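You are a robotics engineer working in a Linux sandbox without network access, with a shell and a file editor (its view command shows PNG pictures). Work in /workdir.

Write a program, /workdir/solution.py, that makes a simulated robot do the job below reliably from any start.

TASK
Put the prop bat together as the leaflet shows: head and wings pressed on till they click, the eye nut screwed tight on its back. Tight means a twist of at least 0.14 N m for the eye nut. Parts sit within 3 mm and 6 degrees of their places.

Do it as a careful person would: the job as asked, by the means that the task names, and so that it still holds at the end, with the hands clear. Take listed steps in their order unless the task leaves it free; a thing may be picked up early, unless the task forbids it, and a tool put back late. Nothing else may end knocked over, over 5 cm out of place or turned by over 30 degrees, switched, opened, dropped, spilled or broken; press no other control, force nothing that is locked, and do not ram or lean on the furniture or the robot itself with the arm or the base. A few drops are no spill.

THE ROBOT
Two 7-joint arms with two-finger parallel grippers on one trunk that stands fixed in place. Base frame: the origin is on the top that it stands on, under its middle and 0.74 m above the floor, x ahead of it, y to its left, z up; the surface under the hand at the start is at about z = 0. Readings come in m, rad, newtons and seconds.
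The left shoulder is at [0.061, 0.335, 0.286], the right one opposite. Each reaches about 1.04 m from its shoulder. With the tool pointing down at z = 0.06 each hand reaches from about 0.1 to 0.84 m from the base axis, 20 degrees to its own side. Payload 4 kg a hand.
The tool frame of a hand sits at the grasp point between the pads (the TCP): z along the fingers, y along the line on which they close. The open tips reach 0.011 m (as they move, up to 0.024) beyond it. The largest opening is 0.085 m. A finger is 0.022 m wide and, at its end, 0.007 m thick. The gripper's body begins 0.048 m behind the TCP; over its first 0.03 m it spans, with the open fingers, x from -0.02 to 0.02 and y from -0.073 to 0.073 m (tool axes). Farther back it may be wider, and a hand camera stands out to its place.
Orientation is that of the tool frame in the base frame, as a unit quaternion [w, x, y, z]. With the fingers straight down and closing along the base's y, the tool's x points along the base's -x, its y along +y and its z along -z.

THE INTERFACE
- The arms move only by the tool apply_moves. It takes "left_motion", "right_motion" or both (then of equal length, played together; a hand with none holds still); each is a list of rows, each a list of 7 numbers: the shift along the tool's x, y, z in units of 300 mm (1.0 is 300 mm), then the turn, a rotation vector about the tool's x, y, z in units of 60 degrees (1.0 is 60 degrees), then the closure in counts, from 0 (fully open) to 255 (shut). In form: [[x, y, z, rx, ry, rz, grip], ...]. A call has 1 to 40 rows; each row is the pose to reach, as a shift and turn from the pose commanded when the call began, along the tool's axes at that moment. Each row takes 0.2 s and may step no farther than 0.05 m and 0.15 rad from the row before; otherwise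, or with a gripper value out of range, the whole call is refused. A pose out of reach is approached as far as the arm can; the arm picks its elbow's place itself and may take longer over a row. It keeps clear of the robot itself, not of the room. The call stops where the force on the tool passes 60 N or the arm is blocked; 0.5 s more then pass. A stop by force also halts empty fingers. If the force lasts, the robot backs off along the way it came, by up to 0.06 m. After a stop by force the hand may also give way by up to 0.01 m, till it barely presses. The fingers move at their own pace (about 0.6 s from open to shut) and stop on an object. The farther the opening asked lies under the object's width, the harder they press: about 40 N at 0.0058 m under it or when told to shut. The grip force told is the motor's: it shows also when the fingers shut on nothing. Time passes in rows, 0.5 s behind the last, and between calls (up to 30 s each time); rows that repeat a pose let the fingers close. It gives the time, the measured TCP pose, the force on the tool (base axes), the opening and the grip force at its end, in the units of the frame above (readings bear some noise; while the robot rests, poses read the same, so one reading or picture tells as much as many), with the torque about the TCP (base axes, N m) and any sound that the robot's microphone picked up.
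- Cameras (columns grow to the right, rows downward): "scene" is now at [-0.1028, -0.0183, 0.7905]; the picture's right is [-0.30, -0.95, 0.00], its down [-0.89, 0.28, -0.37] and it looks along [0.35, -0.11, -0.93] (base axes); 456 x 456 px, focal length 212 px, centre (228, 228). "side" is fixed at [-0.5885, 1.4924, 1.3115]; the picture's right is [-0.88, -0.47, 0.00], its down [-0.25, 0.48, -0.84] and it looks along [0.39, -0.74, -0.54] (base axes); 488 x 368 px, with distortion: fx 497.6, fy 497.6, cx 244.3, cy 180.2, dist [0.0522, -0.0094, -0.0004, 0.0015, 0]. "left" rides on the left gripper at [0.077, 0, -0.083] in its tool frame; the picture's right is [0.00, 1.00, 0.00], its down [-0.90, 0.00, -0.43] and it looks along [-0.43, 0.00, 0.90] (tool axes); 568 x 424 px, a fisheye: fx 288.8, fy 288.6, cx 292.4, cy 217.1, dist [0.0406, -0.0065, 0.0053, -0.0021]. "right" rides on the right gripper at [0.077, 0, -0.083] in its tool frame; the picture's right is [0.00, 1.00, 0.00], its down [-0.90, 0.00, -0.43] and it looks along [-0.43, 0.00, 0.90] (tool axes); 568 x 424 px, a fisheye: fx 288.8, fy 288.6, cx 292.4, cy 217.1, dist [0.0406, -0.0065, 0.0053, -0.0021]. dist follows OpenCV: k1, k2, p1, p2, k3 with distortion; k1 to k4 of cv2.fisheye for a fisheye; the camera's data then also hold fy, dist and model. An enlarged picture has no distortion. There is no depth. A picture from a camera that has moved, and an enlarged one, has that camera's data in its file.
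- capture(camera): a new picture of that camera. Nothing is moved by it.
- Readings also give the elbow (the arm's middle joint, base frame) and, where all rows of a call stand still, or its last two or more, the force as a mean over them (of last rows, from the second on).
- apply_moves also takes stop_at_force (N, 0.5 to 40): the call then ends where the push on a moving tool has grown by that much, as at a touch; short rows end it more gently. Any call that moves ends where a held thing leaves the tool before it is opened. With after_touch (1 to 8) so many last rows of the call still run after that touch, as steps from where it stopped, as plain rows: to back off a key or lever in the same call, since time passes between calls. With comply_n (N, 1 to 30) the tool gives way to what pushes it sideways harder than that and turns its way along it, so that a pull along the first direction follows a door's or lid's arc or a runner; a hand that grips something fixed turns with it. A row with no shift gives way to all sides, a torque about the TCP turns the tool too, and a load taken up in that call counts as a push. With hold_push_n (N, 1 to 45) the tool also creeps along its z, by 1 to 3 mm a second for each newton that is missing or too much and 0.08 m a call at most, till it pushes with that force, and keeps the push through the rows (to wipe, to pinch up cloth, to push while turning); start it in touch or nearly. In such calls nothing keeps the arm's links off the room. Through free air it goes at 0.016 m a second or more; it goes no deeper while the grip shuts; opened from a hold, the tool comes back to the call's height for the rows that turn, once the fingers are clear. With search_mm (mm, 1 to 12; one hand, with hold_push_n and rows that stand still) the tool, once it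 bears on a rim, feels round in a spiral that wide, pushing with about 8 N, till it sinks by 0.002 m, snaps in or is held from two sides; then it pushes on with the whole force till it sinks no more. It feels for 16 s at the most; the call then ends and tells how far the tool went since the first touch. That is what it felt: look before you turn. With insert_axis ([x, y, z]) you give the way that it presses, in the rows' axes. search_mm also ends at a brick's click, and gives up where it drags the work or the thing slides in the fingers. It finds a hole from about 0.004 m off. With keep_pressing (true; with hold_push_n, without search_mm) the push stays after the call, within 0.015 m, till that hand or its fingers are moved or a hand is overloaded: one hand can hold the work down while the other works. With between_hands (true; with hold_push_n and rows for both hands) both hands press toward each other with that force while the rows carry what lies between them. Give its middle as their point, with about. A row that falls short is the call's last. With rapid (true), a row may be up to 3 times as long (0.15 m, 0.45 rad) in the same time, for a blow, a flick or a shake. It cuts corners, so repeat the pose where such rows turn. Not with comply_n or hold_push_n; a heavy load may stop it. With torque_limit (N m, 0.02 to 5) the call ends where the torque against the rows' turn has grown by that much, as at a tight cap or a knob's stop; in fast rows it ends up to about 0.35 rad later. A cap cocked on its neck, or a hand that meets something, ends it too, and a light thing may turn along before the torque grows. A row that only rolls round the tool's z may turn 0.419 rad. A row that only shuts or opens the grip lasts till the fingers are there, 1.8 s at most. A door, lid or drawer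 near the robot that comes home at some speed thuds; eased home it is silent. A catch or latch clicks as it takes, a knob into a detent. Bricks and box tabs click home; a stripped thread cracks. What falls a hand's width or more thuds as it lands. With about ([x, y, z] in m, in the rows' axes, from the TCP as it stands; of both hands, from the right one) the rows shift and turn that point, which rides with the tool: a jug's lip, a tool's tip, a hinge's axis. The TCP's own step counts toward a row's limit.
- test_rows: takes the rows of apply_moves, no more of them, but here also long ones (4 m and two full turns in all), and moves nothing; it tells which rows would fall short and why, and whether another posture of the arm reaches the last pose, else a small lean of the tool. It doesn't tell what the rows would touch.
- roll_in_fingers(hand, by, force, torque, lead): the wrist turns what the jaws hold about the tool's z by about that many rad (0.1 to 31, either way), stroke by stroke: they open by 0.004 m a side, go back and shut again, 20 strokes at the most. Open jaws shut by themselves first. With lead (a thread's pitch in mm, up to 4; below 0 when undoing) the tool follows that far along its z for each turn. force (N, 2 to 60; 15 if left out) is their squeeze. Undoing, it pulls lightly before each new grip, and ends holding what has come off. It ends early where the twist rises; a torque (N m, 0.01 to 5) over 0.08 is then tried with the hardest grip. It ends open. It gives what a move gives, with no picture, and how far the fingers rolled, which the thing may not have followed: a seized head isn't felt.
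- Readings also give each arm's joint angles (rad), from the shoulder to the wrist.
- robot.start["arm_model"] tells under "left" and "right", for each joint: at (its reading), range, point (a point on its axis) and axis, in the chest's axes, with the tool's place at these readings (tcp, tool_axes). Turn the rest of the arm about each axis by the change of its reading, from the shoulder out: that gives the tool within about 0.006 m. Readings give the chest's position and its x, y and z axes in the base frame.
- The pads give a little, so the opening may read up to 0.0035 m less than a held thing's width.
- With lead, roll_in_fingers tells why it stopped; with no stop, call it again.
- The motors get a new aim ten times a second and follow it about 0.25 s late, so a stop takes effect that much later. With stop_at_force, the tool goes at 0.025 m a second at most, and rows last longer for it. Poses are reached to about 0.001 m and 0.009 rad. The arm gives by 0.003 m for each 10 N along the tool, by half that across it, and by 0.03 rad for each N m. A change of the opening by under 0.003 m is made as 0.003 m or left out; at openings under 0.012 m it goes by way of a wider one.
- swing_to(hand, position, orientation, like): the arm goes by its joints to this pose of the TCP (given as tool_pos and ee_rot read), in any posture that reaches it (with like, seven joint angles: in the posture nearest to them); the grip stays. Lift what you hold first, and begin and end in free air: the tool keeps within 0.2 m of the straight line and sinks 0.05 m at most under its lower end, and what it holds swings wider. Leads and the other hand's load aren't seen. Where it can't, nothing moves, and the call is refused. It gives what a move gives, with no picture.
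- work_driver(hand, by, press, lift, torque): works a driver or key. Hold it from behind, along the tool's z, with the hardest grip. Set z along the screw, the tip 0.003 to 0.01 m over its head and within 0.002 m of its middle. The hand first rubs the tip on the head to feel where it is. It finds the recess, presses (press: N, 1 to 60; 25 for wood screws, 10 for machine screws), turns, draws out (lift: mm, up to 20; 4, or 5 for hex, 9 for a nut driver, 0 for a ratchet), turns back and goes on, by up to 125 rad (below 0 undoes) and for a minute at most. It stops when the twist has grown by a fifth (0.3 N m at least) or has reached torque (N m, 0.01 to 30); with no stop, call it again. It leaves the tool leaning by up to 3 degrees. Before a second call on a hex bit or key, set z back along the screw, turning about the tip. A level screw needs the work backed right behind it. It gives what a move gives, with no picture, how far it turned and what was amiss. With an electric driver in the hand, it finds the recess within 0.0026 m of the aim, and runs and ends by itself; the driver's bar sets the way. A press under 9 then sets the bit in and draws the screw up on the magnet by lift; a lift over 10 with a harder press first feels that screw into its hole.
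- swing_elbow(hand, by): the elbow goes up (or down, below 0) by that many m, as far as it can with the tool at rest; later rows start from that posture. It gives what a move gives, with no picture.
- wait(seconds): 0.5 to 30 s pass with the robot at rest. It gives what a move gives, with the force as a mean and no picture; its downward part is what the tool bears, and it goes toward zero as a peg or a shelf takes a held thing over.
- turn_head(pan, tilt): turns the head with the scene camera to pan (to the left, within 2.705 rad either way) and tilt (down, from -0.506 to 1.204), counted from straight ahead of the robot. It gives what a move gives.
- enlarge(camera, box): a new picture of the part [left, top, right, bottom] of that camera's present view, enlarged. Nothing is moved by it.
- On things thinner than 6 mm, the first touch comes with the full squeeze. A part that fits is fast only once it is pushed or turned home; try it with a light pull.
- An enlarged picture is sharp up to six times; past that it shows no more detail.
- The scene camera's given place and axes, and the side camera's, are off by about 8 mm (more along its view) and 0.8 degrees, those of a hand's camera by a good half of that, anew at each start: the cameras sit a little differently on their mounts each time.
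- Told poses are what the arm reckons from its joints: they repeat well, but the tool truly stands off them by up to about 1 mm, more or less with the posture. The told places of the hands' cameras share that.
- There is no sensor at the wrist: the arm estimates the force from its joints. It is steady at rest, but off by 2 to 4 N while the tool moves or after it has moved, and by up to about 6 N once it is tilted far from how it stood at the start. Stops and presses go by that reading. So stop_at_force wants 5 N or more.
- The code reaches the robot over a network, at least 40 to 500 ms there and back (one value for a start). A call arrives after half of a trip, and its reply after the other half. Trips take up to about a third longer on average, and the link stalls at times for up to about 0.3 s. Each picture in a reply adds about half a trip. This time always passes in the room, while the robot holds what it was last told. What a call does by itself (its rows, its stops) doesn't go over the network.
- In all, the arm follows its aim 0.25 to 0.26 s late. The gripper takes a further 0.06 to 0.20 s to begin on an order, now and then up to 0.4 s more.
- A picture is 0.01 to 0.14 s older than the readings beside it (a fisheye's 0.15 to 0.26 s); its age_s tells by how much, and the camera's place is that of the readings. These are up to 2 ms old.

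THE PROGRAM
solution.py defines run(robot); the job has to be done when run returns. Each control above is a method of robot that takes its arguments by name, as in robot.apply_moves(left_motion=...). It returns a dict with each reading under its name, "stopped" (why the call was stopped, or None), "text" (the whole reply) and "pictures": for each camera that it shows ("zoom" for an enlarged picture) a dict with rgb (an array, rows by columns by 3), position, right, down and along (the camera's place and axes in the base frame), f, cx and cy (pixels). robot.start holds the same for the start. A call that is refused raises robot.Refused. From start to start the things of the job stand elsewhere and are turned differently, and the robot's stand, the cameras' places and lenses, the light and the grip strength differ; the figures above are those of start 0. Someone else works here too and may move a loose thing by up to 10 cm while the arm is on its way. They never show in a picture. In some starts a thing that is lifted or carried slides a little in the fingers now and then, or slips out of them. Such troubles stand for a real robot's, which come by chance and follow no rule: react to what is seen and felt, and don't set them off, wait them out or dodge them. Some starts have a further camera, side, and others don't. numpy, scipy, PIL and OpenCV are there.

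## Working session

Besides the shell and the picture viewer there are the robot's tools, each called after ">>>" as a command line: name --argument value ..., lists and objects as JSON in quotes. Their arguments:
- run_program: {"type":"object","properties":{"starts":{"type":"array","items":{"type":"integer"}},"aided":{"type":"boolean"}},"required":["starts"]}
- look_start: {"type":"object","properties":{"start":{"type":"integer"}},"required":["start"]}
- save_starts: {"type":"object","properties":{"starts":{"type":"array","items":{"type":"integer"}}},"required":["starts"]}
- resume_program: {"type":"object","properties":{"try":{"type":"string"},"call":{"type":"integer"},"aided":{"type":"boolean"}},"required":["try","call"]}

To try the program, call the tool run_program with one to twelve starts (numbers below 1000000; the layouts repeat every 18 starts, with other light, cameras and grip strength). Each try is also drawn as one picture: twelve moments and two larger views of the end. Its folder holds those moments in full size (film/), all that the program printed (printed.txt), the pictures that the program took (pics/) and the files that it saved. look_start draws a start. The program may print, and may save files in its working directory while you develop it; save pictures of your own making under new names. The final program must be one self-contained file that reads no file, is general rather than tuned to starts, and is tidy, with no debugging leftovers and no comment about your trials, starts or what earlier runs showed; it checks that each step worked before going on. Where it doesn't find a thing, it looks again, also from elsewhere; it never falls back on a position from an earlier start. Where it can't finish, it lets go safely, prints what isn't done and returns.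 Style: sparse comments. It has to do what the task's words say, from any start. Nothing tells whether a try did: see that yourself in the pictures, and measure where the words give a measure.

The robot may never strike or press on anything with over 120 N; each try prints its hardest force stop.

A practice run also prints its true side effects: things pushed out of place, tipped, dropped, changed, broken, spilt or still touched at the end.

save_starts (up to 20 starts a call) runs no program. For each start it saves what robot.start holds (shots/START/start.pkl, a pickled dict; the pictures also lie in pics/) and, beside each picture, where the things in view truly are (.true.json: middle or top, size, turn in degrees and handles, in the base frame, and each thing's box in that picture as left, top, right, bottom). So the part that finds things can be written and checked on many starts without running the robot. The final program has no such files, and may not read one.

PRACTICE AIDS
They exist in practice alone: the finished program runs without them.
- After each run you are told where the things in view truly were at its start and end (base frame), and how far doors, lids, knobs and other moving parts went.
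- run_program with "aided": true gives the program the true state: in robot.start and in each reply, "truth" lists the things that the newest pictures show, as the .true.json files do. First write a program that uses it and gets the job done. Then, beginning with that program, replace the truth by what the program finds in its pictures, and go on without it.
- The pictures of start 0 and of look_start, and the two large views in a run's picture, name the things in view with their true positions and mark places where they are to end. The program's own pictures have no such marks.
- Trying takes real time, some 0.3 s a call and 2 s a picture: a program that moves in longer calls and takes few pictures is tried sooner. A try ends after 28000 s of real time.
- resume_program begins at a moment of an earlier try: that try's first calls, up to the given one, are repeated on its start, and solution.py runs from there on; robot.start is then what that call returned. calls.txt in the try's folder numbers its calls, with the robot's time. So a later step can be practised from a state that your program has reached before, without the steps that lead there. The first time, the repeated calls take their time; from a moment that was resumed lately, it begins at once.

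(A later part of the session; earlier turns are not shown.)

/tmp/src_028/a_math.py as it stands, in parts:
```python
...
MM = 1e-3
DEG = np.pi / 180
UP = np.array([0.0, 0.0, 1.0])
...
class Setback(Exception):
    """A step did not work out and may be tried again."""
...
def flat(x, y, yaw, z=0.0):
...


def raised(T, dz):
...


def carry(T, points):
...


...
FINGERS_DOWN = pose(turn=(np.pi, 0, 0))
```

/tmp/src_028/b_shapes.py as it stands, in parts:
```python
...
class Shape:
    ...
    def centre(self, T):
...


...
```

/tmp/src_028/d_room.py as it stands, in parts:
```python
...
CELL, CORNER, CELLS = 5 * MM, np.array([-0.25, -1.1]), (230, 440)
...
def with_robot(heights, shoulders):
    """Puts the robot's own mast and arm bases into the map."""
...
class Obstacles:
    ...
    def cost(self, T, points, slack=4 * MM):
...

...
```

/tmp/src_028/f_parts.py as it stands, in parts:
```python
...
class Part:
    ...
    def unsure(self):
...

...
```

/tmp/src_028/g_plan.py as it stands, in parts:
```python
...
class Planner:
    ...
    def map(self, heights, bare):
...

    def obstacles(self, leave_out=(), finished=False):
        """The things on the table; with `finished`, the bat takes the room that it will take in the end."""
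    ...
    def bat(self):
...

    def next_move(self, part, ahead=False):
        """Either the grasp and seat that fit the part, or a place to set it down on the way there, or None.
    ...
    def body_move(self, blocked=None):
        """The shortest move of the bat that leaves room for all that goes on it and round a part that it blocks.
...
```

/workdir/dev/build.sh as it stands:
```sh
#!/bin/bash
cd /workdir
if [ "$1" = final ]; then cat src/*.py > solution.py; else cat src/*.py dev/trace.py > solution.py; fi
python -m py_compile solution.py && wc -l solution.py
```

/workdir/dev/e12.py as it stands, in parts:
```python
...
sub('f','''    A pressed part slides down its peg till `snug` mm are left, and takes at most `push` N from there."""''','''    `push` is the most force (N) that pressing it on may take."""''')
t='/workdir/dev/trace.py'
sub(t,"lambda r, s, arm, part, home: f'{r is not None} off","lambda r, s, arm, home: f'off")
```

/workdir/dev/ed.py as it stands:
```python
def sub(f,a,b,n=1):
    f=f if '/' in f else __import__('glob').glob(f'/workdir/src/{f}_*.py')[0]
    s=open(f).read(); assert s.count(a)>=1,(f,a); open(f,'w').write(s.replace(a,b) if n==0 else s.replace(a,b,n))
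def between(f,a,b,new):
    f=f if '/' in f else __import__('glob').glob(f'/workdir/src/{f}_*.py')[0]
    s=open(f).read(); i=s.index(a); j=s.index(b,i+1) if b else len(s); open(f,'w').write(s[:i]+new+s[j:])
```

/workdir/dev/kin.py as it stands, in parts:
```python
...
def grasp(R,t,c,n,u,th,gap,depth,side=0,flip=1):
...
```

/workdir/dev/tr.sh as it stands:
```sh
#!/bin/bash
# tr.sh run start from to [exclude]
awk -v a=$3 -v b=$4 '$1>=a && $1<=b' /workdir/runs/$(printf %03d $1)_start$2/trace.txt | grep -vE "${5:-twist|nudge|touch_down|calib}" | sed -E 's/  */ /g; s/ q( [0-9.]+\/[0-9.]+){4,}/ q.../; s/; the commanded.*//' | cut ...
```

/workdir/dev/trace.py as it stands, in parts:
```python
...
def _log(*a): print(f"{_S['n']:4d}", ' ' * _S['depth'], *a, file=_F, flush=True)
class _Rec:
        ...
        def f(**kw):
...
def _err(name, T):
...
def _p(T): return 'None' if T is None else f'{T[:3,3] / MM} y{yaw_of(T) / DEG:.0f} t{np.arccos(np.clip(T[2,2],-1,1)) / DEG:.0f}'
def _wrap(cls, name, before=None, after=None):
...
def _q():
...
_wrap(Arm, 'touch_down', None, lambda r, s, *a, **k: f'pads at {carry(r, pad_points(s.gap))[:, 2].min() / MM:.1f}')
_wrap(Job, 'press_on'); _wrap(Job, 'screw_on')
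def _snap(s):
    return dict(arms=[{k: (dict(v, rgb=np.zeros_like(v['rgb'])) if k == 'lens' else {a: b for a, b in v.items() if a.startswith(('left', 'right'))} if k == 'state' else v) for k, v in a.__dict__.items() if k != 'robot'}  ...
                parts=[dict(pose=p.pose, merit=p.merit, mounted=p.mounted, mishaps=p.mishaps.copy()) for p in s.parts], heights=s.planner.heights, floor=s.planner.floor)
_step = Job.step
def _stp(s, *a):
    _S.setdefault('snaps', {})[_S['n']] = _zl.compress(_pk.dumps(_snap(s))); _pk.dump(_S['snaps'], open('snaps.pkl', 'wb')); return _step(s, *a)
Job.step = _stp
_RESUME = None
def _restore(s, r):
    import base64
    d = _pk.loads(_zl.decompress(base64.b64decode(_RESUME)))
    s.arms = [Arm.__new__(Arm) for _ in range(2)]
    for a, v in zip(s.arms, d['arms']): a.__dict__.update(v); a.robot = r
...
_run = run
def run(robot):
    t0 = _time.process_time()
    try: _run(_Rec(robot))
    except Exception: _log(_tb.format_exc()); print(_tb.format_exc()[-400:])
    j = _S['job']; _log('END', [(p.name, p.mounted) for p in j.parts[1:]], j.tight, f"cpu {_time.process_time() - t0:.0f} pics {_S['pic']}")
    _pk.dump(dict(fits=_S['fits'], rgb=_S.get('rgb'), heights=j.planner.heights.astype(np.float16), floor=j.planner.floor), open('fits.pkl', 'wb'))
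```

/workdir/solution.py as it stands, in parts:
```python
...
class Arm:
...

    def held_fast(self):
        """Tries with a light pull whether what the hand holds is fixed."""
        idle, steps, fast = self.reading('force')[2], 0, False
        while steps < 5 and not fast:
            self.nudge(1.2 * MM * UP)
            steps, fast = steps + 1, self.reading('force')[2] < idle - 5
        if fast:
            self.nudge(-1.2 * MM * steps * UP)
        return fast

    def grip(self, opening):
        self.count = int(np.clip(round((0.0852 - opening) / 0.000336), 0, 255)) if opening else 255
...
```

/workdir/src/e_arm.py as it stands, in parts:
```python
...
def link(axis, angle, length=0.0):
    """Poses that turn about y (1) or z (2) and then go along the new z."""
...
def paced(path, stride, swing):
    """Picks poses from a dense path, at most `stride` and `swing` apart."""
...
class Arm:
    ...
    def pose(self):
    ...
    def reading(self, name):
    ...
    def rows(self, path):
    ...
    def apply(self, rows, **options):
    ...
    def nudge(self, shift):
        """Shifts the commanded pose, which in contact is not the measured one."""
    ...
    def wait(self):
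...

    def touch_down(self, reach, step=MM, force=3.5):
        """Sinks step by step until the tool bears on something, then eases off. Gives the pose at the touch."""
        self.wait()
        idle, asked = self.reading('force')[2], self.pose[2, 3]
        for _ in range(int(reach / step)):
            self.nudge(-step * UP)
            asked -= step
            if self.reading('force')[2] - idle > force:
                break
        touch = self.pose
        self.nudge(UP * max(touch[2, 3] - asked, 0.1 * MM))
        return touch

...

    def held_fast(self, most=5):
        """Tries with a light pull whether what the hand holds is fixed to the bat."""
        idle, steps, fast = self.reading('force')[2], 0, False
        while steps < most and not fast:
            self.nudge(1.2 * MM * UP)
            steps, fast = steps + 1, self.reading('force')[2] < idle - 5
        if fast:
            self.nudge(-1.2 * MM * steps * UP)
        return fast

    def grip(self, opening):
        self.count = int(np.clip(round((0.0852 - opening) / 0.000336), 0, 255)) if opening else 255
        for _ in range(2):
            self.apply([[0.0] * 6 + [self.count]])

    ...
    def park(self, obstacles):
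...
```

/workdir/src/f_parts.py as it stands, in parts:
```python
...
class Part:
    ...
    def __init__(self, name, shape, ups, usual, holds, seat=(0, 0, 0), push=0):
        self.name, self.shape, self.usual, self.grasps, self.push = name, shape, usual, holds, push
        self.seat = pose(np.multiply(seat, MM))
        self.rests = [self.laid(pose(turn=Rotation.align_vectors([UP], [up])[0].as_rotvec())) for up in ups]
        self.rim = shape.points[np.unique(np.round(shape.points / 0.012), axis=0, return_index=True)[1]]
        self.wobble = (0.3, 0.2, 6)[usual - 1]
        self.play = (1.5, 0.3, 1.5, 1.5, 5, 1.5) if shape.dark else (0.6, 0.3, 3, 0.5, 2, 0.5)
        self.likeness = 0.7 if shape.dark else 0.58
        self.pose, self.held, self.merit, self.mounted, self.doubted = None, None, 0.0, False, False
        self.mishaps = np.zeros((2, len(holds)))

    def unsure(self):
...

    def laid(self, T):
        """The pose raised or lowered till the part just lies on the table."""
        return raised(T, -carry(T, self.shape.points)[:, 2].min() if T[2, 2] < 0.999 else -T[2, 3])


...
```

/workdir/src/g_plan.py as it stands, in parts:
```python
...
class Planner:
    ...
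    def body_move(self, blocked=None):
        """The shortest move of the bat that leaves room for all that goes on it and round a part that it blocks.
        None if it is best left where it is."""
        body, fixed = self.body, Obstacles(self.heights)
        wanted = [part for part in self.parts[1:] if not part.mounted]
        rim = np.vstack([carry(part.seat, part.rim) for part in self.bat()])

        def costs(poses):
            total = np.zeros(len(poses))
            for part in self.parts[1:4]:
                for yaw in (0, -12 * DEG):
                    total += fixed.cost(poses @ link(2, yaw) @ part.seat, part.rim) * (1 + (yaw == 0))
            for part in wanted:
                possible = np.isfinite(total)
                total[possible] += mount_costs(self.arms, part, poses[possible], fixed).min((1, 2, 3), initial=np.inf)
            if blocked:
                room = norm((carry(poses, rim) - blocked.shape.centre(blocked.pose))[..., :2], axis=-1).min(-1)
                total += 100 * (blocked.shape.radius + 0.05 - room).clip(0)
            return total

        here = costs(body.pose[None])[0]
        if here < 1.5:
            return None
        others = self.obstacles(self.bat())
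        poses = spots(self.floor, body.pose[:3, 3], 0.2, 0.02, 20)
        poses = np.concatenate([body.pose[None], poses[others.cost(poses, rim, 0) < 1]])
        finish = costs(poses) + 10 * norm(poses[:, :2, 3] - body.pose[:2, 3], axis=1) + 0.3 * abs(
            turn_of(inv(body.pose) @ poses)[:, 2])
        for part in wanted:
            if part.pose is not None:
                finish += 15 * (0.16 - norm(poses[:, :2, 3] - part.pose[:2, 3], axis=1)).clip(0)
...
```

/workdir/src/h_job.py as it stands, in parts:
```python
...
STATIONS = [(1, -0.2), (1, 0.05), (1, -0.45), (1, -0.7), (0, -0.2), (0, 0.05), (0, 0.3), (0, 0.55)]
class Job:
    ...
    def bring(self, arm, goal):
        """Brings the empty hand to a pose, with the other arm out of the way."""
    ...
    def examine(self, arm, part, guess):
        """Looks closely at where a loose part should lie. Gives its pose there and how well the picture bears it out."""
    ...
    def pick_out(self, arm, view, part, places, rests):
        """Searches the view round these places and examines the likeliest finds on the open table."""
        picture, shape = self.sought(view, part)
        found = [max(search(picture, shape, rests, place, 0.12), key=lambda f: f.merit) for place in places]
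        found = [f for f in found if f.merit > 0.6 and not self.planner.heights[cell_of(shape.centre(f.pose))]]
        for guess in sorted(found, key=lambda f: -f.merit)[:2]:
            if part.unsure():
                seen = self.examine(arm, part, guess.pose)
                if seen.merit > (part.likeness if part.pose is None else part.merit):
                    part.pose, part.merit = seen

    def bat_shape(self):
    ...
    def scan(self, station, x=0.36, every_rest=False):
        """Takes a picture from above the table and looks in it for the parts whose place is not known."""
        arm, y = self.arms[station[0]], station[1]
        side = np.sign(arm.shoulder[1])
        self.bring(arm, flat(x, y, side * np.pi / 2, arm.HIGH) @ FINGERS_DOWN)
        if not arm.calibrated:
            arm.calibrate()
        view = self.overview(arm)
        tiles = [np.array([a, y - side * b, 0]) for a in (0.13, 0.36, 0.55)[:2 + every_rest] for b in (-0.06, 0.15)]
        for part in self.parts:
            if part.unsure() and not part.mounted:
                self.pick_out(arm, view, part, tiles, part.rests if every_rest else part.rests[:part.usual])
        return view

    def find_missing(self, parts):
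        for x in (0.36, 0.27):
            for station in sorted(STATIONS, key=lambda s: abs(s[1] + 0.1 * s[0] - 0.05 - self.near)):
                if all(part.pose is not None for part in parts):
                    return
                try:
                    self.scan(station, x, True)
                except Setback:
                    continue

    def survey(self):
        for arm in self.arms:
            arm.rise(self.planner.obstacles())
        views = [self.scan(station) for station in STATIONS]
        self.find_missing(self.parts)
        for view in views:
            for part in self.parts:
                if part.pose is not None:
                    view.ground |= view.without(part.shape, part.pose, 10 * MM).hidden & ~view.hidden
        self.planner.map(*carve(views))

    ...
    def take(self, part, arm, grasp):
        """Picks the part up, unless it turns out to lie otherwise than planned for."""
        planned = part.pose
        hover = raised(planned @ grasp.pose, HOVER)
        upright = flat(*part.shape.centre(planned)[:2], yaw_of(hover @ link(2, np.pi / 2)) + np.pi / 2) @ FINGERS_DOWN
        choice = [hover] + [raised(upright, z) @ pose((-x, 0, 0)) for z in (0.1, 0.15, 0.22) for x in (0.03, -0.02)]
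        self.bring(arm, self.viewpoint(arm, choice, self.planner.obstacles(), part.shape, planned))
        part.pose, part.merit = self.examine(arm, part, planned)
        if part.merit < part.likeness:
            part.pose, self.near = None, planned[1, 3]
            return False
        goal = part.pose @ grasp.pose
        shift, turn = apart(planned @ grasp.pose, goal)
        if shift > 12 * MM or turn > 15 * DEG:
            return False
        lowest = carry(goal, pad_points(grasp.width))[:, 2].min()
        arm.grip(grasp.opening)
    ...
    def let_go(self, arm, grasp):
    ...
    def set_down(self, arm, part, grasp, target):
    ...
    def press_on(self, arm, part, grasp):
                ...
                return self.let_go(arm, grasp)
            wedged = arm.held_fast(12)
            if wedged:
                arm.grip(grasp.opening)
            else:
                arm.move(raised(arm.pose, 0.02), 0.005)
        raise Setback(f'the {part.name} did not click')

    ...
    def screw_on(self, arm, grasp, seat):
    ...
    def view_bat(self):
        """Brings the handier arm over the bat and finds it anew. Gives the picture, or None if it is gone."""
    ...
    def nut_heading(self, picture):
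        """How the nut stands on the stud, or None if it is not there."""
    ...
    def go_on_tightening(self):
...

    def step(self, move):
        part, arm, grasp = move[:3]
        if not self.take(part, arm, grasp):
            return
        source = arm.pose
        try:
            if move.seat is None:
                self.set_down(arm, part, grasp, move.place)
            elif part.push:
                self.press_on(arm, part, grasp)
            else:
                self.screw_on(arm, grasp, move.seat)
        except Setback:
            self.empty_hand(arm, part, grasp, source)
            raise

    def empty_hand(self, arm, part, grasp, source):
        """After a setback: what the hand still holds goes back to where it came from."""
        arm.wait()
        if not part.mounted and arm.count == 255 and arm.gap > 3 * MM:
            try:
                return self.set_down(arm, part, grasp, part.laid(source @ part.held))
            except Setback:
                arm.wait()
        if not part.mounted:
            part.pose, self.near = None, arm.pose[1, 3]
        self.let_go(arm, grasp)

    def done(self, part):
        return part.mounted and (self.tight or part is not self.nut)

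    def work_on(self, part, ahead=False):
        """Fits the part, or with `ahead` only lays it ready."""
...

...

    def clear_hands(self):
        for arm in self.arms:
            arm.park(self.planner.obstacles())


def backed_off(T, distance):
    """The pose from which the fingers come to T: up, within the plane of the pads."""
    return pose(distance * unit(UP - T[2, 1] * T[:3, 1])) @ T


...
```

```bash
cd /workdir/dev && cat > /tmp/e2.py <<'EOF'
from ed import *
between('e','    def held_fast(','    def grip(','''    def held_fast(self):
        """Tries with a light pull whether what the hand holds is fixed."""
        idle, steps, fast = self.reading('force')[2], 0, False
        while steps < 5 and not fast:
            self.nudge(1.2 * MM * UP)
            steps, fast = steps + 1, self.reading('force')[2] < idle - 5
        if fast:
            self.nudge(-1.2 * MM * steps * UP)
        return fast

''')
sub('h','''            wedged = arm.held_fast(12)
            if wedged:
                arm.grip(grasp.opening)
            else:
                arm.move(raised(arm.pose, 0.02), 0.005)
''','''            arm.nudge(0.025 * UP)
            wedged = arm.reading('force')[2] < -4.5  # the bat's weight hangs on the part
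            if wedged:
                arm.nudge(-0.025 * UP)
                arm.grip(grasp.opening)
''')
# dismissals
sub('f','''        self.mishaps = np.zeros((2, len(holds)))
''','''        self.mishaps, self.dismissed = np.zeros((2, len(holds))), []
''')
sub('f','''    def laid(self, T):''','''    def dismiss(self):
        self.dismissed.append(self.shape.centre(self.pose))
        self.pose = None

    def dismissals(self, T):
        """How often a find at this place has come to nothing."""
        return sum(norm(place - self.shape.centre(T)) < 0.012 for place in self.dismissed)

    def laid(self, T):''')
sub('h','''        for guess in sorted(found, key=lambda f: -f.merit)[:2]:
            if part.unsure():
                seen = self.examine(arm, part, guess.pose)
                if seen.merit > (part.likeness if part.pose is None else part.merit):
                    part.pose, part.merit = seen
''','''        for guess in sorted(found, key=lambda f: part.dismissals(f.pose) - f.merit)[:2]:
            if part.unsure():
                place, merit = self.examine(arm, part, guess.pose)
                if part.dismissals(place):
                    merit = min(merit, part.likeness + 0.001 * merit)
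                if merit > (part.likeness if part.pose is None else part.merit):
                    part.pose, part.merit = place, merit
''')
between('h','    def find_missing(','    def survey(','''    def find_missing(self, parts):
        """Looks from one station after another, then from a second row of them."""
        if any(part.pose is None for part in parts):
            for x in (0.36, 0.27):
                for station in sorted(STATIONS, key=lambda s: abs(s[1] + 0.1 * s[0] - 0.05 - self.near)):
                    self.scan(station, x, True)
                    if all(part.pose is not None and not part.dismissals(part.pose) for part in parts):
                        return
                if all(part.pose is not None for part in parts):
                    return

''')
sub('h','''        """Takes a picture from above the table and looks in it for the parts whose place is not known."""
        arm, y = self.arms[station[0]], station[1]
        side = np.sign(arm.shoulder[1])
        self.bring(arm, flat(x, y, side * np.pi / 2, arm.HIGH) @ FINGERS_DOWN)
        if not arm.calibrated:
''','''        """Takes a picture from above the table and looks in it for the parts whose place is not known."""
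        arm, y = self.arms[station[0]], station[1]
        side = np.sign(arm.shoulder[1])
        try:
            self.bring(arm, flat(x, y, side * np.pi / 2, arm.HIGH) @ FINGERS_DOWN)
        except Setback as setback:
            return print(setback)
        if not arm.calibrated:
''')
sub('h','''        views = [self.scan(station) for station in STATIONS]
''','''        views = [view for view in map(self.scan, STATIONS) if view]
''')
sub('h','''        part.pose, part.merit = self.examine(arm, part, planned)
        if part.merit < part.likeness:
            part.pose, self.near = None, planned[1, 3]
            return False
''','''        seen = self.examine(arm, part, planned)
        if seen.merit < part.likeness:
            self.lose(part)
            raise Setback(f'the {part.name} is not where it was')
        part.pose, part.merit = seen
''')
sub('h','''    def survey(self):''','''    def lose(self, part):
        self.near = part.pose[1, 3]
        part.dismiss()

    def survey(self):''')
between('h','    def work_on(','    def clear_hands(','''    def advance(self, part, ahead):
        """Does the next thing that the part needs, first making room for the bat. False if nothing is left to do."""
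        move = self.planner.body_move()
        if move is None and part.mounted:
            if self.done(part):
                return False
            self.go_on_tightening()
            return True
        move = move or self.planner.next_move(part, ahead) or self.planner.body_move(part)
        if ahead and (move is None or move.seat is not None):
            return False
        if move is None:
            self.lose(part)
            return len(part.dismissed) < 8
        try:
            self.step(move)
        except Setback:
            move.part.mishaps[self.arms.index(move.arm), [grasp is move.grasp for grasp in move.part.grasps]] += 1
            raise
        return True

    def work_on(self, part, ahead=False):
        """Fits the part, or with `ahead` only lays it ready."""
        for _ in range(24):
            if self.body.doubted:
                self.body.doubted = False
                self.lose(self.body)
            needed = [self.body] if part.mounted else [self.body, part]
            self.find_missing(needed)
            try:
                if any(other.pose is None for other in needed) or not self.advance(part, ahead):
                    return
            except Setback as setback:
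                print(setback)

    def assemble(self):
        self.survey()
        for part in self.parts[1:]:
            self.work_on(part, ahead=True)
        for part in self.parts[1:]:
            self.work_on(part)
            if not self.done(part):
                return

''')
EOF
python - < /tmp/e2.py; grep -n "doubted" ../src/*.py
```

```text
../src/f_parts.py:34:        self.pose, self.held, self.merit, self.mounted, self.doubted = None, None, 0.0, False, False
../src/h_job.py:238:            self.body.doubted = True
../src/h_job.py:312:        self.body.doubted = True
../src/h_job.py:458:            if self.body.doubted:
../src/h_job.py:459:                self.body.doubted = False
```

```bash
cd /workdir/dev && cat > /tmp/e3.py <<'EOF'
from ed import *
sub('h','''            self.lose(part)
            return len(part.dismissed) < 8
''','''            first_time = not part.dismissals(part.pose)
            self.lose(part)
            return first_time
''')
sub('h','''            return print(setback)
''','''            print(setback)
            return None
''')
sub('h','''        move = self.planner.body_move()
        if move is None and part.mounted:
''','''        if self.tight:
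            self.view_bat()
        move = self.planner.body_move()
        if move is None and part.mounted:
''')
sub('g','''            for part in self.parts[1:4]:
                for yaw in (0, -12 * DEG):
                    total += fixed.cost(poses @ link(2, yaw) @ part.seat, part.rim) * (1 + (yaw == 0))
''','''            for part in self.parts[1:4]:
                swept = [fixed.cost(poses @ link(2, -yaw * DEG) @ part.seat, part.rim) for yaw in dragged]
                total += swept[0] + np.max(swept, 0)
''')
sub('g','''        rim = np.vstack([carry(part.seat, part.rim) for part in self.bat()])

        def costs''','''        rim = np.vstack([carry(part.seat, part.rim) for part in self.bat()])
        dragged = (0, 7, 14, 21, 28) if wanted else (0,)  # tightening the nut turns the bat along

        def costs''')
sub('g',"        if here < 1.5:\n","        if here < (1.5 if len(self.bat()) == 1 else 4):\n")
between('h','    def step(','    def done(','''    def step(self, move):
        part, arm, grasp = move[:3]
        if not self.take(part, arm, grasp):
            return
        source = arm.pose
        try:
            if move.seat is None:
                self.set_down(arm, part, grasp, move.place)
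            elif part.push:
                self.press_on(arm, part, grasp)
            else:
                self.screw_on(arm, grasp, move.seat)
        except Exception:
            self.empty_hand(arm, part, grasp, source)
            raise

    def empty_hand(self, arm, part, grasp, source):
        """After a setback: what the hand still holds goes back to where it came from, or else straight down."""
        if not part.mounted and arm.holding():
            try:
                return self.set_down(arm, part, grasp, part.laid(source @ part.held))
            except Setback:
                if arm.holding():
                    height = carry(arm.pose @ part.held, part.rim)[:, 2].min()
                    arm.apply(arm.rows(paced([arm.pose, raised(arm.pose, -height)], 0.02, 0.1)), stop_at_force=8)
        if not part.mounted:
            part.pose, self.near = None, arm.pose[1, 3]
        self.let_go(arm, grasp)

''')
sub('e','''    def touch_down(''','''    def holding(self):
        self.wait()
        return self.count == 255 and self.gap > 3 * MM

    def touch_down(''')
between('h','    def clear_hands(','def backed_off','''    def clear_hands(self):
        for arm in self.arms:
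            try:
                arm.park(self.planner.obstacles())
            except Setback as setback:
                print(setback)


''')
between('h','def run(',None,'''def run(robot):
    job = Job(robot)
    try:
        job.assemble()
    except Exception as trouble:
        print('Stopped:', repr(trouble))
    job.clear_hands()
    undone = [part.name for part in job.parts[1:] if not job.done(part)]
    print('Not done: ' + ', '.join(undone) if undone else 'The bat is assembled.')
''')
# trace
sub('/workdir/dev/trace.py',"_wrap(Job, 'press_on'); _wrap(Job, 'screw_on')","""_wrap(Job, 'press_on'); _wrap(Job, 'screw_on')
_wrap(Job, 'lose', lambda s, p: p.name)
def _vb(r, s):
    T = s.body.pose; own = with_robot(np.zeros(CELLS), [a.shoulder for a in s.arms]); q = _q()
    P = np.vstack([carry(T @ p.seat, p.shape.points) for p in s.parts[1:4]])
    gap = min((norm(P[:, :2] - a.shoulder[:2], axis=1).min() - 0.047) for a in s.arms)
    return f"{_p(T)} {q} base gap {gap / MM:.0f} mast {(norm(P[:, :2], axis=1).min() - 0.049) / MM:.0f} {_err('body', T)}" + (f' nut {s.nut_heading(r)}' if s.tight else '')
_wrap(Job, 'view_bat', None, _vb)
_asm = Job.assemble
def _as(s):
    try: _asm(s)
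    except Exception: _log('Error', _tb.format_exc()); raise
Job.assemble = _as""")
EOF
python - < /tmp/e3.py; sed -i 's/^_wrap(Job, .scan., lambda s, st, \*a: st)/_wrap(Job, "scan", lambda s, st, *a: (st, a))/' trace.py; ./build.sh
```

```text
1673 solution.py
```

>>> run_program --starts '[6,8,11,15,17,0]' --aided true

```text
start 6: the program ran to its end; ended at 840 s after 485 calls; force stops 0; side effects: none; picture: runs/029_start6/film.png
truly, at the start (base frame, m): bat body middle [0.203, -0.557, 0.042], turned -119.0 degrees; bat head middle [0.341, -0.53, 0.016], turned 75.0 degrees; left bat wing middle [0.106, -0.717, 0.008], turned 112.0 degrees; right bat wing middle [0.198, -0.333, 0.008], turned -158.0 degrees; eye nut middle [0.373, -0.668, 0.006], turned -26.0 degrees; fence leaflet middle [0.614, 0.02, 0.133], turned -90.0 degrees; small headstone middle [0.33, -0.185, 0.044], turned -90.0 degrees; bat leaflet middle [0.596, -0.521, 0.133], turned -89.0 degrees; fence cross rail middle [0.33, 0.02, 0.006], turned -90.0 degrees; finial middle [0.267, -0.155, 0.024], turned 90.0 degrees; finial middle [0.267, -0.213, 0.024], turned 90.0 degrees; finial middle [0.211, -0.155, 0.024], turned 90.0 degrees; tall picket middle [0.278, 0.197, 0.089], turned -90.0 degrees; finial middle [0.211, -0.213, 0.024], turned 90.0 degrees
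truly, at the end (base frame, m): bat body middle [0.201, -0.557, 0.042], turned -143.0 degrees; bat head middle [0.156, -0.591, 0.077], turned -143.0 degrees; left bat wing middle [0.255, -0.634, 0.066], turned -142.0 degrees; right bat wing middle [0.14, -0.484, 0.066], turned -143.0 degrees; eye nut middle [0.209, -0.55, 0.096], turned 1.0 degrees
The bat is assembled.

start 8: the program ran to its end; ended at 780 s after 518 calls; force stops 0; side effects: none; picture: runs/029_start8/film.png
truly, at the start (base frame, m): bat body middle [0.103, -0.185, 0.042], turned 136.0 degrees; bat head middle [0.295, -0.099, 0.016], turned 20.0 degrees; left bat wing middle [0.293, -0.266, 0.008], turned -116.0 degrees; right bat wing middle [0.287, 0.018, 0.008], turned -131.0 degrees; eye nut middle [0.219, -0.114, 0.006], turned 77.0 degrees; bat leaflet middle [0.593, -0.122, 0.133], turned -95.0 degrees; small headstone middle [0.33, 0.215, 0.044], turned -90.0 degrees; finial middle [0.267, 0.187, 0.024], turned 90.0 degrees
truly, at the end (base frame, m): bat body middle [0.147, -0.003, 0.042], turned -21.0 degrees; bat head middle [0.199, -0.024, 0.077], turned -22.0 degrees; left bat wing middle [0.186, 0.083, 0.066], turned -21.0 degrees; right bat wing middle [0.117, -0.093, 0.066], turned -22.0 degrees; eye nut middle [0.138, 0.0, 0.096], turned -58.0 degrees; tall picket middle [0.278, 0.653, 0.089], turned -90.0 degrees; short picket middle [0.222, 0.653, 0.074], turned -90.0 degrees; tall picket middle [0.278, 0.597, 0.089], turned -90.0 degrees; short picket middle [0.222, 0.597, 0.074], turned -90.0 degrees
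The bat is assembled.

start 11: the program ran to its end; ended at 1250 s after 745 calls; force stops 0; side effects: none; picture: runs/029_start11/film.png
truly, at the start (base frame, m): bat body middle [0.323, 0.11, 0.042], turned 158.0 degrees; bat head middle [0.188, -0.031, 0.016], turned -84.0 degrees; left bat wing middle [0.424, -0.277, 0.008], turned 28.0 degrees; right bat wing middle [0.188, -0.196, 0.008], turned 52.0 degrees; eye nut middle [0.285, -0.032, 0.006], turned -148.0 degrees; bat leaflet middle [0.615, 0.061, 0.133], turned -93.0 degrees; small headstone middle [0.33, 0.315, 0.044], turned -90.0 degrees
truly, at the end (base frame, m): bat body middle [0.325, 0.115, 0.042], turned 134.0 degrees; bat head middle [0.286, 0.155, 0.077], turned 133.0 degrees; left bat wing middle [0.253, 0.053, 0.066], turned 134.0 degrees; right bat wing middle [0.39, 0.183, 0.066], turned 133.0 degrees; eye nut middle [0.332, 0.107, 0.096], turned -82.0 degrees; tall picket middle [0.278, 0.753, 0.089], turned -90.0 degrees; tall picket middle [0.278, 0.697, 0.089], turned -90.0 degrees; short picket middle [0.222, 0.753, 0.074], turned -90.0 degrees; short picket middle [0.222, 0.697, 0.074], turned -90.0 degrees
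the right arm was held up
the head is not where it was
the left arm was held up
the right arm was held up
the left arm was held up
The bat is assembled.

start 15: the program ran to its end; ended at 1111 s after 638 calls; force stops 0; side effects: none; picture: runs/029_start15/film.png
truly, at the start (base frame, m): bat body middle [0.244, -0.166, 0.042], turned 175.0 degrees; bat head middle [0.257, 0.097, 0.016], turned 101.0 degrees; left bat wing middle [0.293, -0.002, 0.008], turned -85.0 degrees; right bat wing middle [0.126, 0.152, 0.008], turned -131.0 degrees; eye nut middle [0.326, -0.283, 0.006], turned 35.0 degrees; bat leaflet middle [0.571, -0.157, 0.133], turned -105.0 degrees; small headstone middle [0.33, 0.315, 0.044], turned -90.0 degrees
truly, at the end (base frame, m): bat body middle [0.245, -0.162, 0.042], turned 152.0 degrees; bat head middle [0.196, -0.135, 0.077], turned 149.0 degrees; left bat wing middle [0.196, -0.243, 0.066], turned 152.0 degrees; right bat wing middle [0.286, -0.076, 0.066], turned 151.0 degrees; eye nut middle [0.254, -0.167, 0.096], turned 100.0 degrees; tall picket middle [0.278, 0.753, 0.089], turned -90.0 degrees; tall picket middle [0.278, 0.697, 0.089], turned -90.0 degrees; short picket middle [0.222, 0.753, 0.074], turned -90.0 degrees; short picket middle [0.222, 0.697, 0.074], turned -90.0 degrees
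the left arm was held up
the right arm was held up
the right arm was held up
The bat is assembled.

start 17: the program ran to its end; ended at 918 s after 616 calls; force stops 0; side effects: none; picture: runs/029_start17/film.png
truly, at the start (base frame, m): bat body middle [0.237, -0.123, 0.042], turned -178.0 degrees; bat head middle [0.346, 0.085, 0.016], turned -48.0 degrees; left bat wing middle [0.241, -0.312, 0.008], turned -105.0 degrees; right bat wing middle [0.224, 0.053, 0.008], turned 166.0 degrees; eye nut middle [0.357, -0.111, 0.006], turned -133.0 degrees; bat leaflet middle [0.566, -0.03, 0.133], turned -93.0 degrees; small headstone middle [0.28, 0.215, 0.044], turned -90.0 degrees; fence leaflet middle [0.564, 0.42, 0.133], turned -90.0 degrees; finial middle [0.217, 0.187, 0.024], turned 90.0 degrees
truly, at the end (base frame, m): bat body middle [0.236, -0.121, 0.042], turned 163.0 degrees; bat head middle [0.182, -0.105, 0.077], turned 164.0 degrees; left bat wing middle [0.205, -0.21, 0.066], turned 164.0 degrees; right bat wing middle [0.258, -0.029, 0.066], turned 163.0 degrees; eye nut middle [0.246, -0.124, 0.096], turned 22.0 degrees; tall picket middle [0.228, 0.653, 0.089], turned -90.0 degrees; tall picket middle [0.228, 0.597, 0.089], turned -90.0 degrees; short picket middle [0.172, 0.597, 0.074], turned -90.0 degrees
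the right wing was not gripped well
the right wing is not where it was
The bat is assembled.

start 0: the program ran to its end; ended at 437 s after 193 calls; force stops 0; side effects: none; picture: runs/029_start0/film.png
truly, at the start (base frame, m): bat body middle [0.372, 0.096, 0.042], turned -109.0 degrees; bat head middle [0.088, 0.071, 0.016], turned 66.0 degrees; left bat wing middle [0.212, -0.065, 0.008], turned 85.0 degrees; right bat wing middle [0.322, -0.298, 0.008], turned 179.0 degrees; eye nut middle [0.244, -0.215, 0.006], turned 155.0 degrees; small headstone middle [0.33, 0.215, 0.044], turned -90.0 degrees; bat leaflet middle [0.603, -0.097, 0.133], turned -98.0 degrees; finial middle [0.267, 0.187, 0.024], turned 90.0 degrees; finial middle [0.267, 0.245, 0.024], turned 90.0 degrees; finial middle [0.211, 0.187, 0.024], turned 90.0 degrees; finial middle [0.211, 0.245, 0.024], turned 90.0 degrees; fence leaflet middle [0.614, 0.42, 0.133], turned -90.0 degrees; fence cross rail middle [0.33, 0.42, 0.006], turned -90.0 degrees
truly, at the end (base frame, m): bat body middle [0.369, 0.101, 0.042], turned -40.0 degrees; bat head middle [0.088, 0.071, 0.016], turned 66.0 degrees; left bat wing middle [0.386, -0.112, 0.008], turned -149.0 degrees; right bat wing middle [0.322, -0.298, 0.008], turned 179.0 degrees; eye nut middle [0.23, -0.22, 0.018], turned -60.0 degrees; tall picket middle [0.278, 0.653, 0.089], turned -90.0 degrees; short picket middle [0.222, 0.653, 0.074], turned -90.0 degrees; tall picket middle [0.278, 0.597, 0.089], turned -90.0 degrees; short picket middle [0.222, 0.597, 0.074], turned -90.0 degrees
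Not done: head, left wing, right wing, eye nut
```

```bash
cd /workdir && python dev/sm.py 29 'SETBACK|NOPLAN|REFUSED|END|Error|EVENT.*(force|block|reach|thud|crack|left the)|view_bat|lose|step body' 14; dev/tr.sh 29 0 0 2000 | tail -42; python dev/press.py head 29; python dev/drift.py head 29
```

```text
## 029_start0
 51 step body right g0 > [370. 100. 0.] y-40 t0
 83 NOPLAN next_move ['head', True] 0s
 150 NOPLAN next_move ['head', False] 0s
 150 lose head
 192 NOPLAN next_move ['head', False] 0s
 192 lose head
 193 END [('head', False), ('left wing', False), ('right wing', False), ('eye nut', False)] False cpu 111 pics 36
## 029_start6
 482 view_bat -> [ 199.2 -558.8 -0. ] y-142 t0 pic 66 q 0.96/1.00 0.99/0.62 base gap 64 mast 398 err [-0.5 -0.6 -0. ] yaw 0.8 tilt 0.3/0 nut 0.0385228221813082
 485 END ALL True cpu 47 pics 66
## 029_start8
 49 step body left g6 > [150. 0. 0.] y0 t0
 515 view_bat -> [149.5 -5.3 -0.3] y-22 t0 pic 59 q 0.96/1.00 0.99/0.62 base gap 123 mast 62 err [ 0.8 -1.5 -0.3] yaw -0.9 tilt 0.4/0 nut 2.1131749932032364
 518 END ALL True cpu 30 pics 59
## 029_start11
 110 EVENT apply_moves stopped in row 15 (right hand): the held thing left the tool; the commanded pose is now the measured one [] [52.3, 0.0]
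 110 SETBACK in follow the right arm was held up
 170 lose head
 170 SETBACK in take the head is not where it was
 408 EVENT apply_moves stopped in row 6 (left hand): the held thing left the tool; the commanded pose is now the measured one [] [0.0, 32.0]
 408 SETBACK in follow the left arm was held up
 484 EVENT apply_moves stopped in row 10 (right hand): the held thing left the tool; the commanded pose is now the measured one ['heard: thud'] [32.0, 0.0]
 484 SETBACK in follow the right arm was held up
 531 EVENT apply_moves stopped in row 1 (left hand): the held thing left the tool; the commanded pose is now the measured one [] [0.0, 84.6]
 531 SETBACK in follow the left arm was held up
 742 view_bat -> [323.1 116.4 -0.3] y134 t1 pic 74 q 0.87/1.00 0.98/0.62 base gap 220 mast 142 err [-0.4 0. -0.3] yaw 0.1 tilt 0.5/0 nut 1.7189087909188072
 745 END ALL True cpu 58 pics 74
## 029_start15
 73 EVENT apply_moves stopped in row 4 (left hand): the held thing left the tool; the commanded pose is now the measured one [] [0.0, 85.2]
 73 SETBACK in follow the left arm was held up
 134 EVENT apply_moves stopped in row 10 (right hand): the held thing left the tool; the commanded pose is now the measured one [] [51.7, 0.0]
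 134 SETBACK in follow the right arm was held up
 247 EVENT apply_moves stopped in row 8 (right hand): the held thing left the tool; the commanded pose is now the measured one ['heard: thud'] [32.0, 0.0]
 247 SETBACK in follow the right arm was held up
 635 view_bat -> [ 243.5 -161.6 -0.1] y152 t0 pic 70 q 0.96/1.00 0.99/0.62 base gap 46 mast 171 err [-0.1 -0.2 -0.1] yaw -0.2 tilt 0.2/0 nut 1.7508682479198776
 638 END ALL True cpu 74 pics 70
## 029_start17
 136 SETBACK in take the right wing was not gripped well
 145 lose right wing
 145 SETBACK in take the right wing is not where it was
 613 view_bat -> [ 233.3 -120.1 0. ] y163 t0 pic 65 q 0.94/1.00 0.99/0.62 base gap 74 mast 143 err [-0.9 0.4 0. ] yaw 0.3 tilt 0.3/0 nut 0.40223761237043804
 616 END ALL True cpu 28 pics 65
 2 scan ((1, -0.2), ())
 13 examine -> left wing 0.95 [276.4 -66.3 0.2] y85 t0 pic 5 q 0.95/1.00 err [ 0.8 0.2 -0.1] yaw -0.2 tilt 0.0/0
 14 examine -> right wing 0.96 [ 317.4 -361.8 1. ] y-180 t0 pic 6 q 0.80/1.00 0.96/1.00 err [-0.4 -0.3 0.7] yaw 1.1 tilt 0.0/0
 15 examine -> eye nut 0.78 [ 236.6 -232. 10. ] y155 t102 pic 7 q... err [ 0.2 -0.4 0.2] yaw 0.3 tilt 102.0/102
 15 scan ((1, 0.05), ())
 20 examine -> body 1.00 [371.8 92.9 0.7] y-109 t0 pic 9 q 1.00/1.00 err [ 0.3 -1.7 0.7] yaw 0.1 tilt 0.1/0
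 21 examine -> head 0.93 [66.3 74.7 8. ] y66 t71 pic 10 q... err [ 1.7 -0.9 0.2] yaw 0.3 tilt 70.6/71
 21 scan ((1, -0.45), ())
 25 scan ((1, -0.7), ())
 29 scan ((0, -0.2), ())
 39 scan ((0, 0.05), ())
 43 scan ((0, 0.3), ())
 47 scan ((0, 0.55), ())
 51 step body right g0 > [370. 100. 0.] y-40 t0
 58 examine -> body 0.98 [371.7 94.6 0.4] y-109 t0 pic 20 q 0.98/1.00 err [0.2 0. 0.4] yaw 0.0 tilt 0.2/0
 70 take -> z 74.5 F [-0.8 -0.7 0.4] gap 36.8 g 39 off [-0.3 0. 0.4] [0.3 0. 0. ] q3 -0.0
 74 in_hand -> pic 21 q 0.98/0.61 moved [0.1 0. 0.1] [ 0.3 -0. -0.1] err [0.5 0.5 1.1] yaw -0.1 tilt 0.6/0 gap 36.8
 83 NOPLAN next_move ['head', True] 0s
 83 step left wing left g0 > [350. -60. 0.] y-150 t0
 92 examine -> left wing 0.97 [275.6 -65.9 0.5] y85 t0 pic 22 q 0.97/1.00 err [0. 0.6 0.3] yaw -0.2 tilt 0.1/0
 100 take -> z 30.1 F [-1.2 -0.3 -0.5] gap 16.0 g 40 off [ 0.5 -0. -0.1] [-0.3 0.1 0.1] q3 -0.0
 105 in_hand -> pic 23 q 0.97/0.78 moved [-0.4 -0. 0.6] [0. 0.5 0. ] err [-0.8 -1.2 0.3] yaw -0.2 tilt 0.2/1 gap 16.0
 112 step eye nut left g1 > [ 230. -220. 0.] y-60 t0
 120 examine -> eye nut 0.86 [ 236.5 -231.5 9.6] y155 t102 pic 24 q 0.86/1.00 err [ 0.2 0.1 -0.3] yaw 0.2 tilt 102.0/102
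 136 take -> z 24.4 F [-0.1 0.6 -1. ] gap 28.9 g 40 off [-0.6 0. -0.5] [ 0.3 -0.2 -0.1] q3 -0.4
 141 in_hand -> pic 25 q 0.99/0.76 moved [-0.5 0. 0.6] [-0.5 0.3 0.6] err [-0.9 -0.6 -0.7] yaw -0.1 tilt 0.3/0 gap 28.9
 150 NOPLAN next_move ['head', False] 0s
 150 lose head
 150 scan ((1, 0.05), (0.36, True))
 158 examine -> head 0.94 [65.3 74.7 8.2] y66 t71 pic 27 q... err [ 0.8 -0.9 0.4] yaw 0.3 tilt 70.8/71
 158 scan ((0, 0.05), (0.36, True))
 164 examine -> head 0.93 [65.8 76. 8. ] y67 t70 pic 29 q 0.93/1.00 err [1.3 0.7 0.2] yaw 0.7 tilt 70.4/71
 164 scan ((0, 0.3), (0.36, True))
 169 examine -> head 0.92 [66.4 77.4 8. ] y67 t71 pic 31 q... err [1.9 1.9 0.2] yaw 0.6 tilt 70.8/71
 169 scan ((1, -0.2), (0.36, True))
 174 scan ((0, -0.2), (0.36, True))
 179 scan ((0, 0.55), (0.36, True))
 183 scan ((1, -0.45), (0.36, True))
 188 scan ((1, -0.7), (0.36, True))
 192 NOPLAN next_move ['head', False] 0s
 192 lose head
 193 END [('head', False), ('left wing', False), ('right wing', False), ('eye nut', False)] False cpu 111 pics 36
029_6 h r0 e1.6 5.8@6 | 5.4@7 4.3@10 3.8@10 3.5@12 2.7@16 SNAP -0.7@12 ^
029_8 h l1 e1.6 6.3@6 | 6.0@7 5.5@12 4.2@13 3.8@14 SNAP 0.0@8 ^
029_11 h r1 e1.3 7.8@8 ^ 7.6@6 ^ 7.9@8 ^ 7.8@10 ^ 7.7@7 ^ 8.0@7 ^ 7.7@6 ^ 7.4@6 ^ 7.7@9 ^ 7.9@7 ^ 8.5@8 ^ 8.4@7 ^ 7.9@8 ^ 7.6@7 | 7.6@10 7.6@13 7.5@15 7.5@15 7.5@18 7.4@19 7.4@22 7.4@25 7.3@27 7.2@30 7.1@30 ^ ^
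029_11 h r1 e0.9 8.3@8 ^ 7.8@6 ^ 8.1@9 ^ 8.3@9 ^ 7.9@7 ^ 8.4@8 ^ 5.7@5 | 5.3@7 4.8@9 4.5@10 3.7@11 3.2@15 2.8@16 SNAP -0.9@10 ^
029_15 h l0 e0.3 6.6@6 | 5.8@7 5.5@9 5.1@12 4.4@12 4.0@14 3.5@15 3.1@18 SNAP -0.3@15 ^
029_17 h l0 e2.1 7.7@7 ^ 7.9@7 ^ 5.6@3 | 5.1@5 5.1@7 4.7@10 3.8@11 3.3@12 2.7@13 2.3@16 SNAP -1.2@12 ^
029_6 r0 OK 6 dp [ 0.  0. -2.] dF [-1.4 -0.9  9.8] dT [-0.5  1.2 -0.2] | dp [ 0.1  0.1 -3.1] dF [-1.7 -0.1 15.7] dT [-0.1  1.1 -0.6] q [0.3, -0.4, 1.2]
029_8 l1 OK 5 dp [-0.1  0.3 -2.1] dF [-0.7  0.2 12.7] dT [-2.2 -0.2  2.1] | dp [ 0.   0.3 -2.5] dF [-1.4  0.3 14.2] dT [-3.4 -1.3  2.2] q [-0.2, -0.2, 0.7]
029_11 r1 NO 12 dp [-0.2 -0.1 -0.1] dF [ 0.2  0.4 14.9] dT [-3.6 -0.4 -0.9] | dp [-0.2 -0.1 -0.2] dF [-0.3  0.5 18.6] dT [-1.9 -2.5 -1.6] q [-0.5, 0.8, -0.7]
029_11 r1 OK 7 dp [-0.1 -0.3 -1.2] dF [ 1.1  0.9 10. ] dT [0.  2.8 0.8] | dp [-0.4 -0.4 -2.9] dF [ 1.6  1.2 15.7] dT [-4.3  2.2 -0.8] q [-0.4, 0.9, -0.8]
029_15 l0 OK 8 dp [ 0.   0.2 -1.5] dF [ 0.9 -1.3 12.3] dT [ 0.1 -0.8  2.8] | dp [-0.1  0.3 -3.1] dF [ 0.6 -0.6 15.4] dT [ 1.2 -1.1  2.4] q [-0.5, 1.0, -0.8]
029_17 l0 OK 8 dp [ 0.   0.3 -0.9] dF [ 2.2 -1.8  9.9] dT [3.4 1.1 1.9] | dp [-0.2  0.2 -2.9] dF [ 1.1 -2.2 13. ] dT [4.8 0.  2.7] q [-0.6, 0.8, -0.6]
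```

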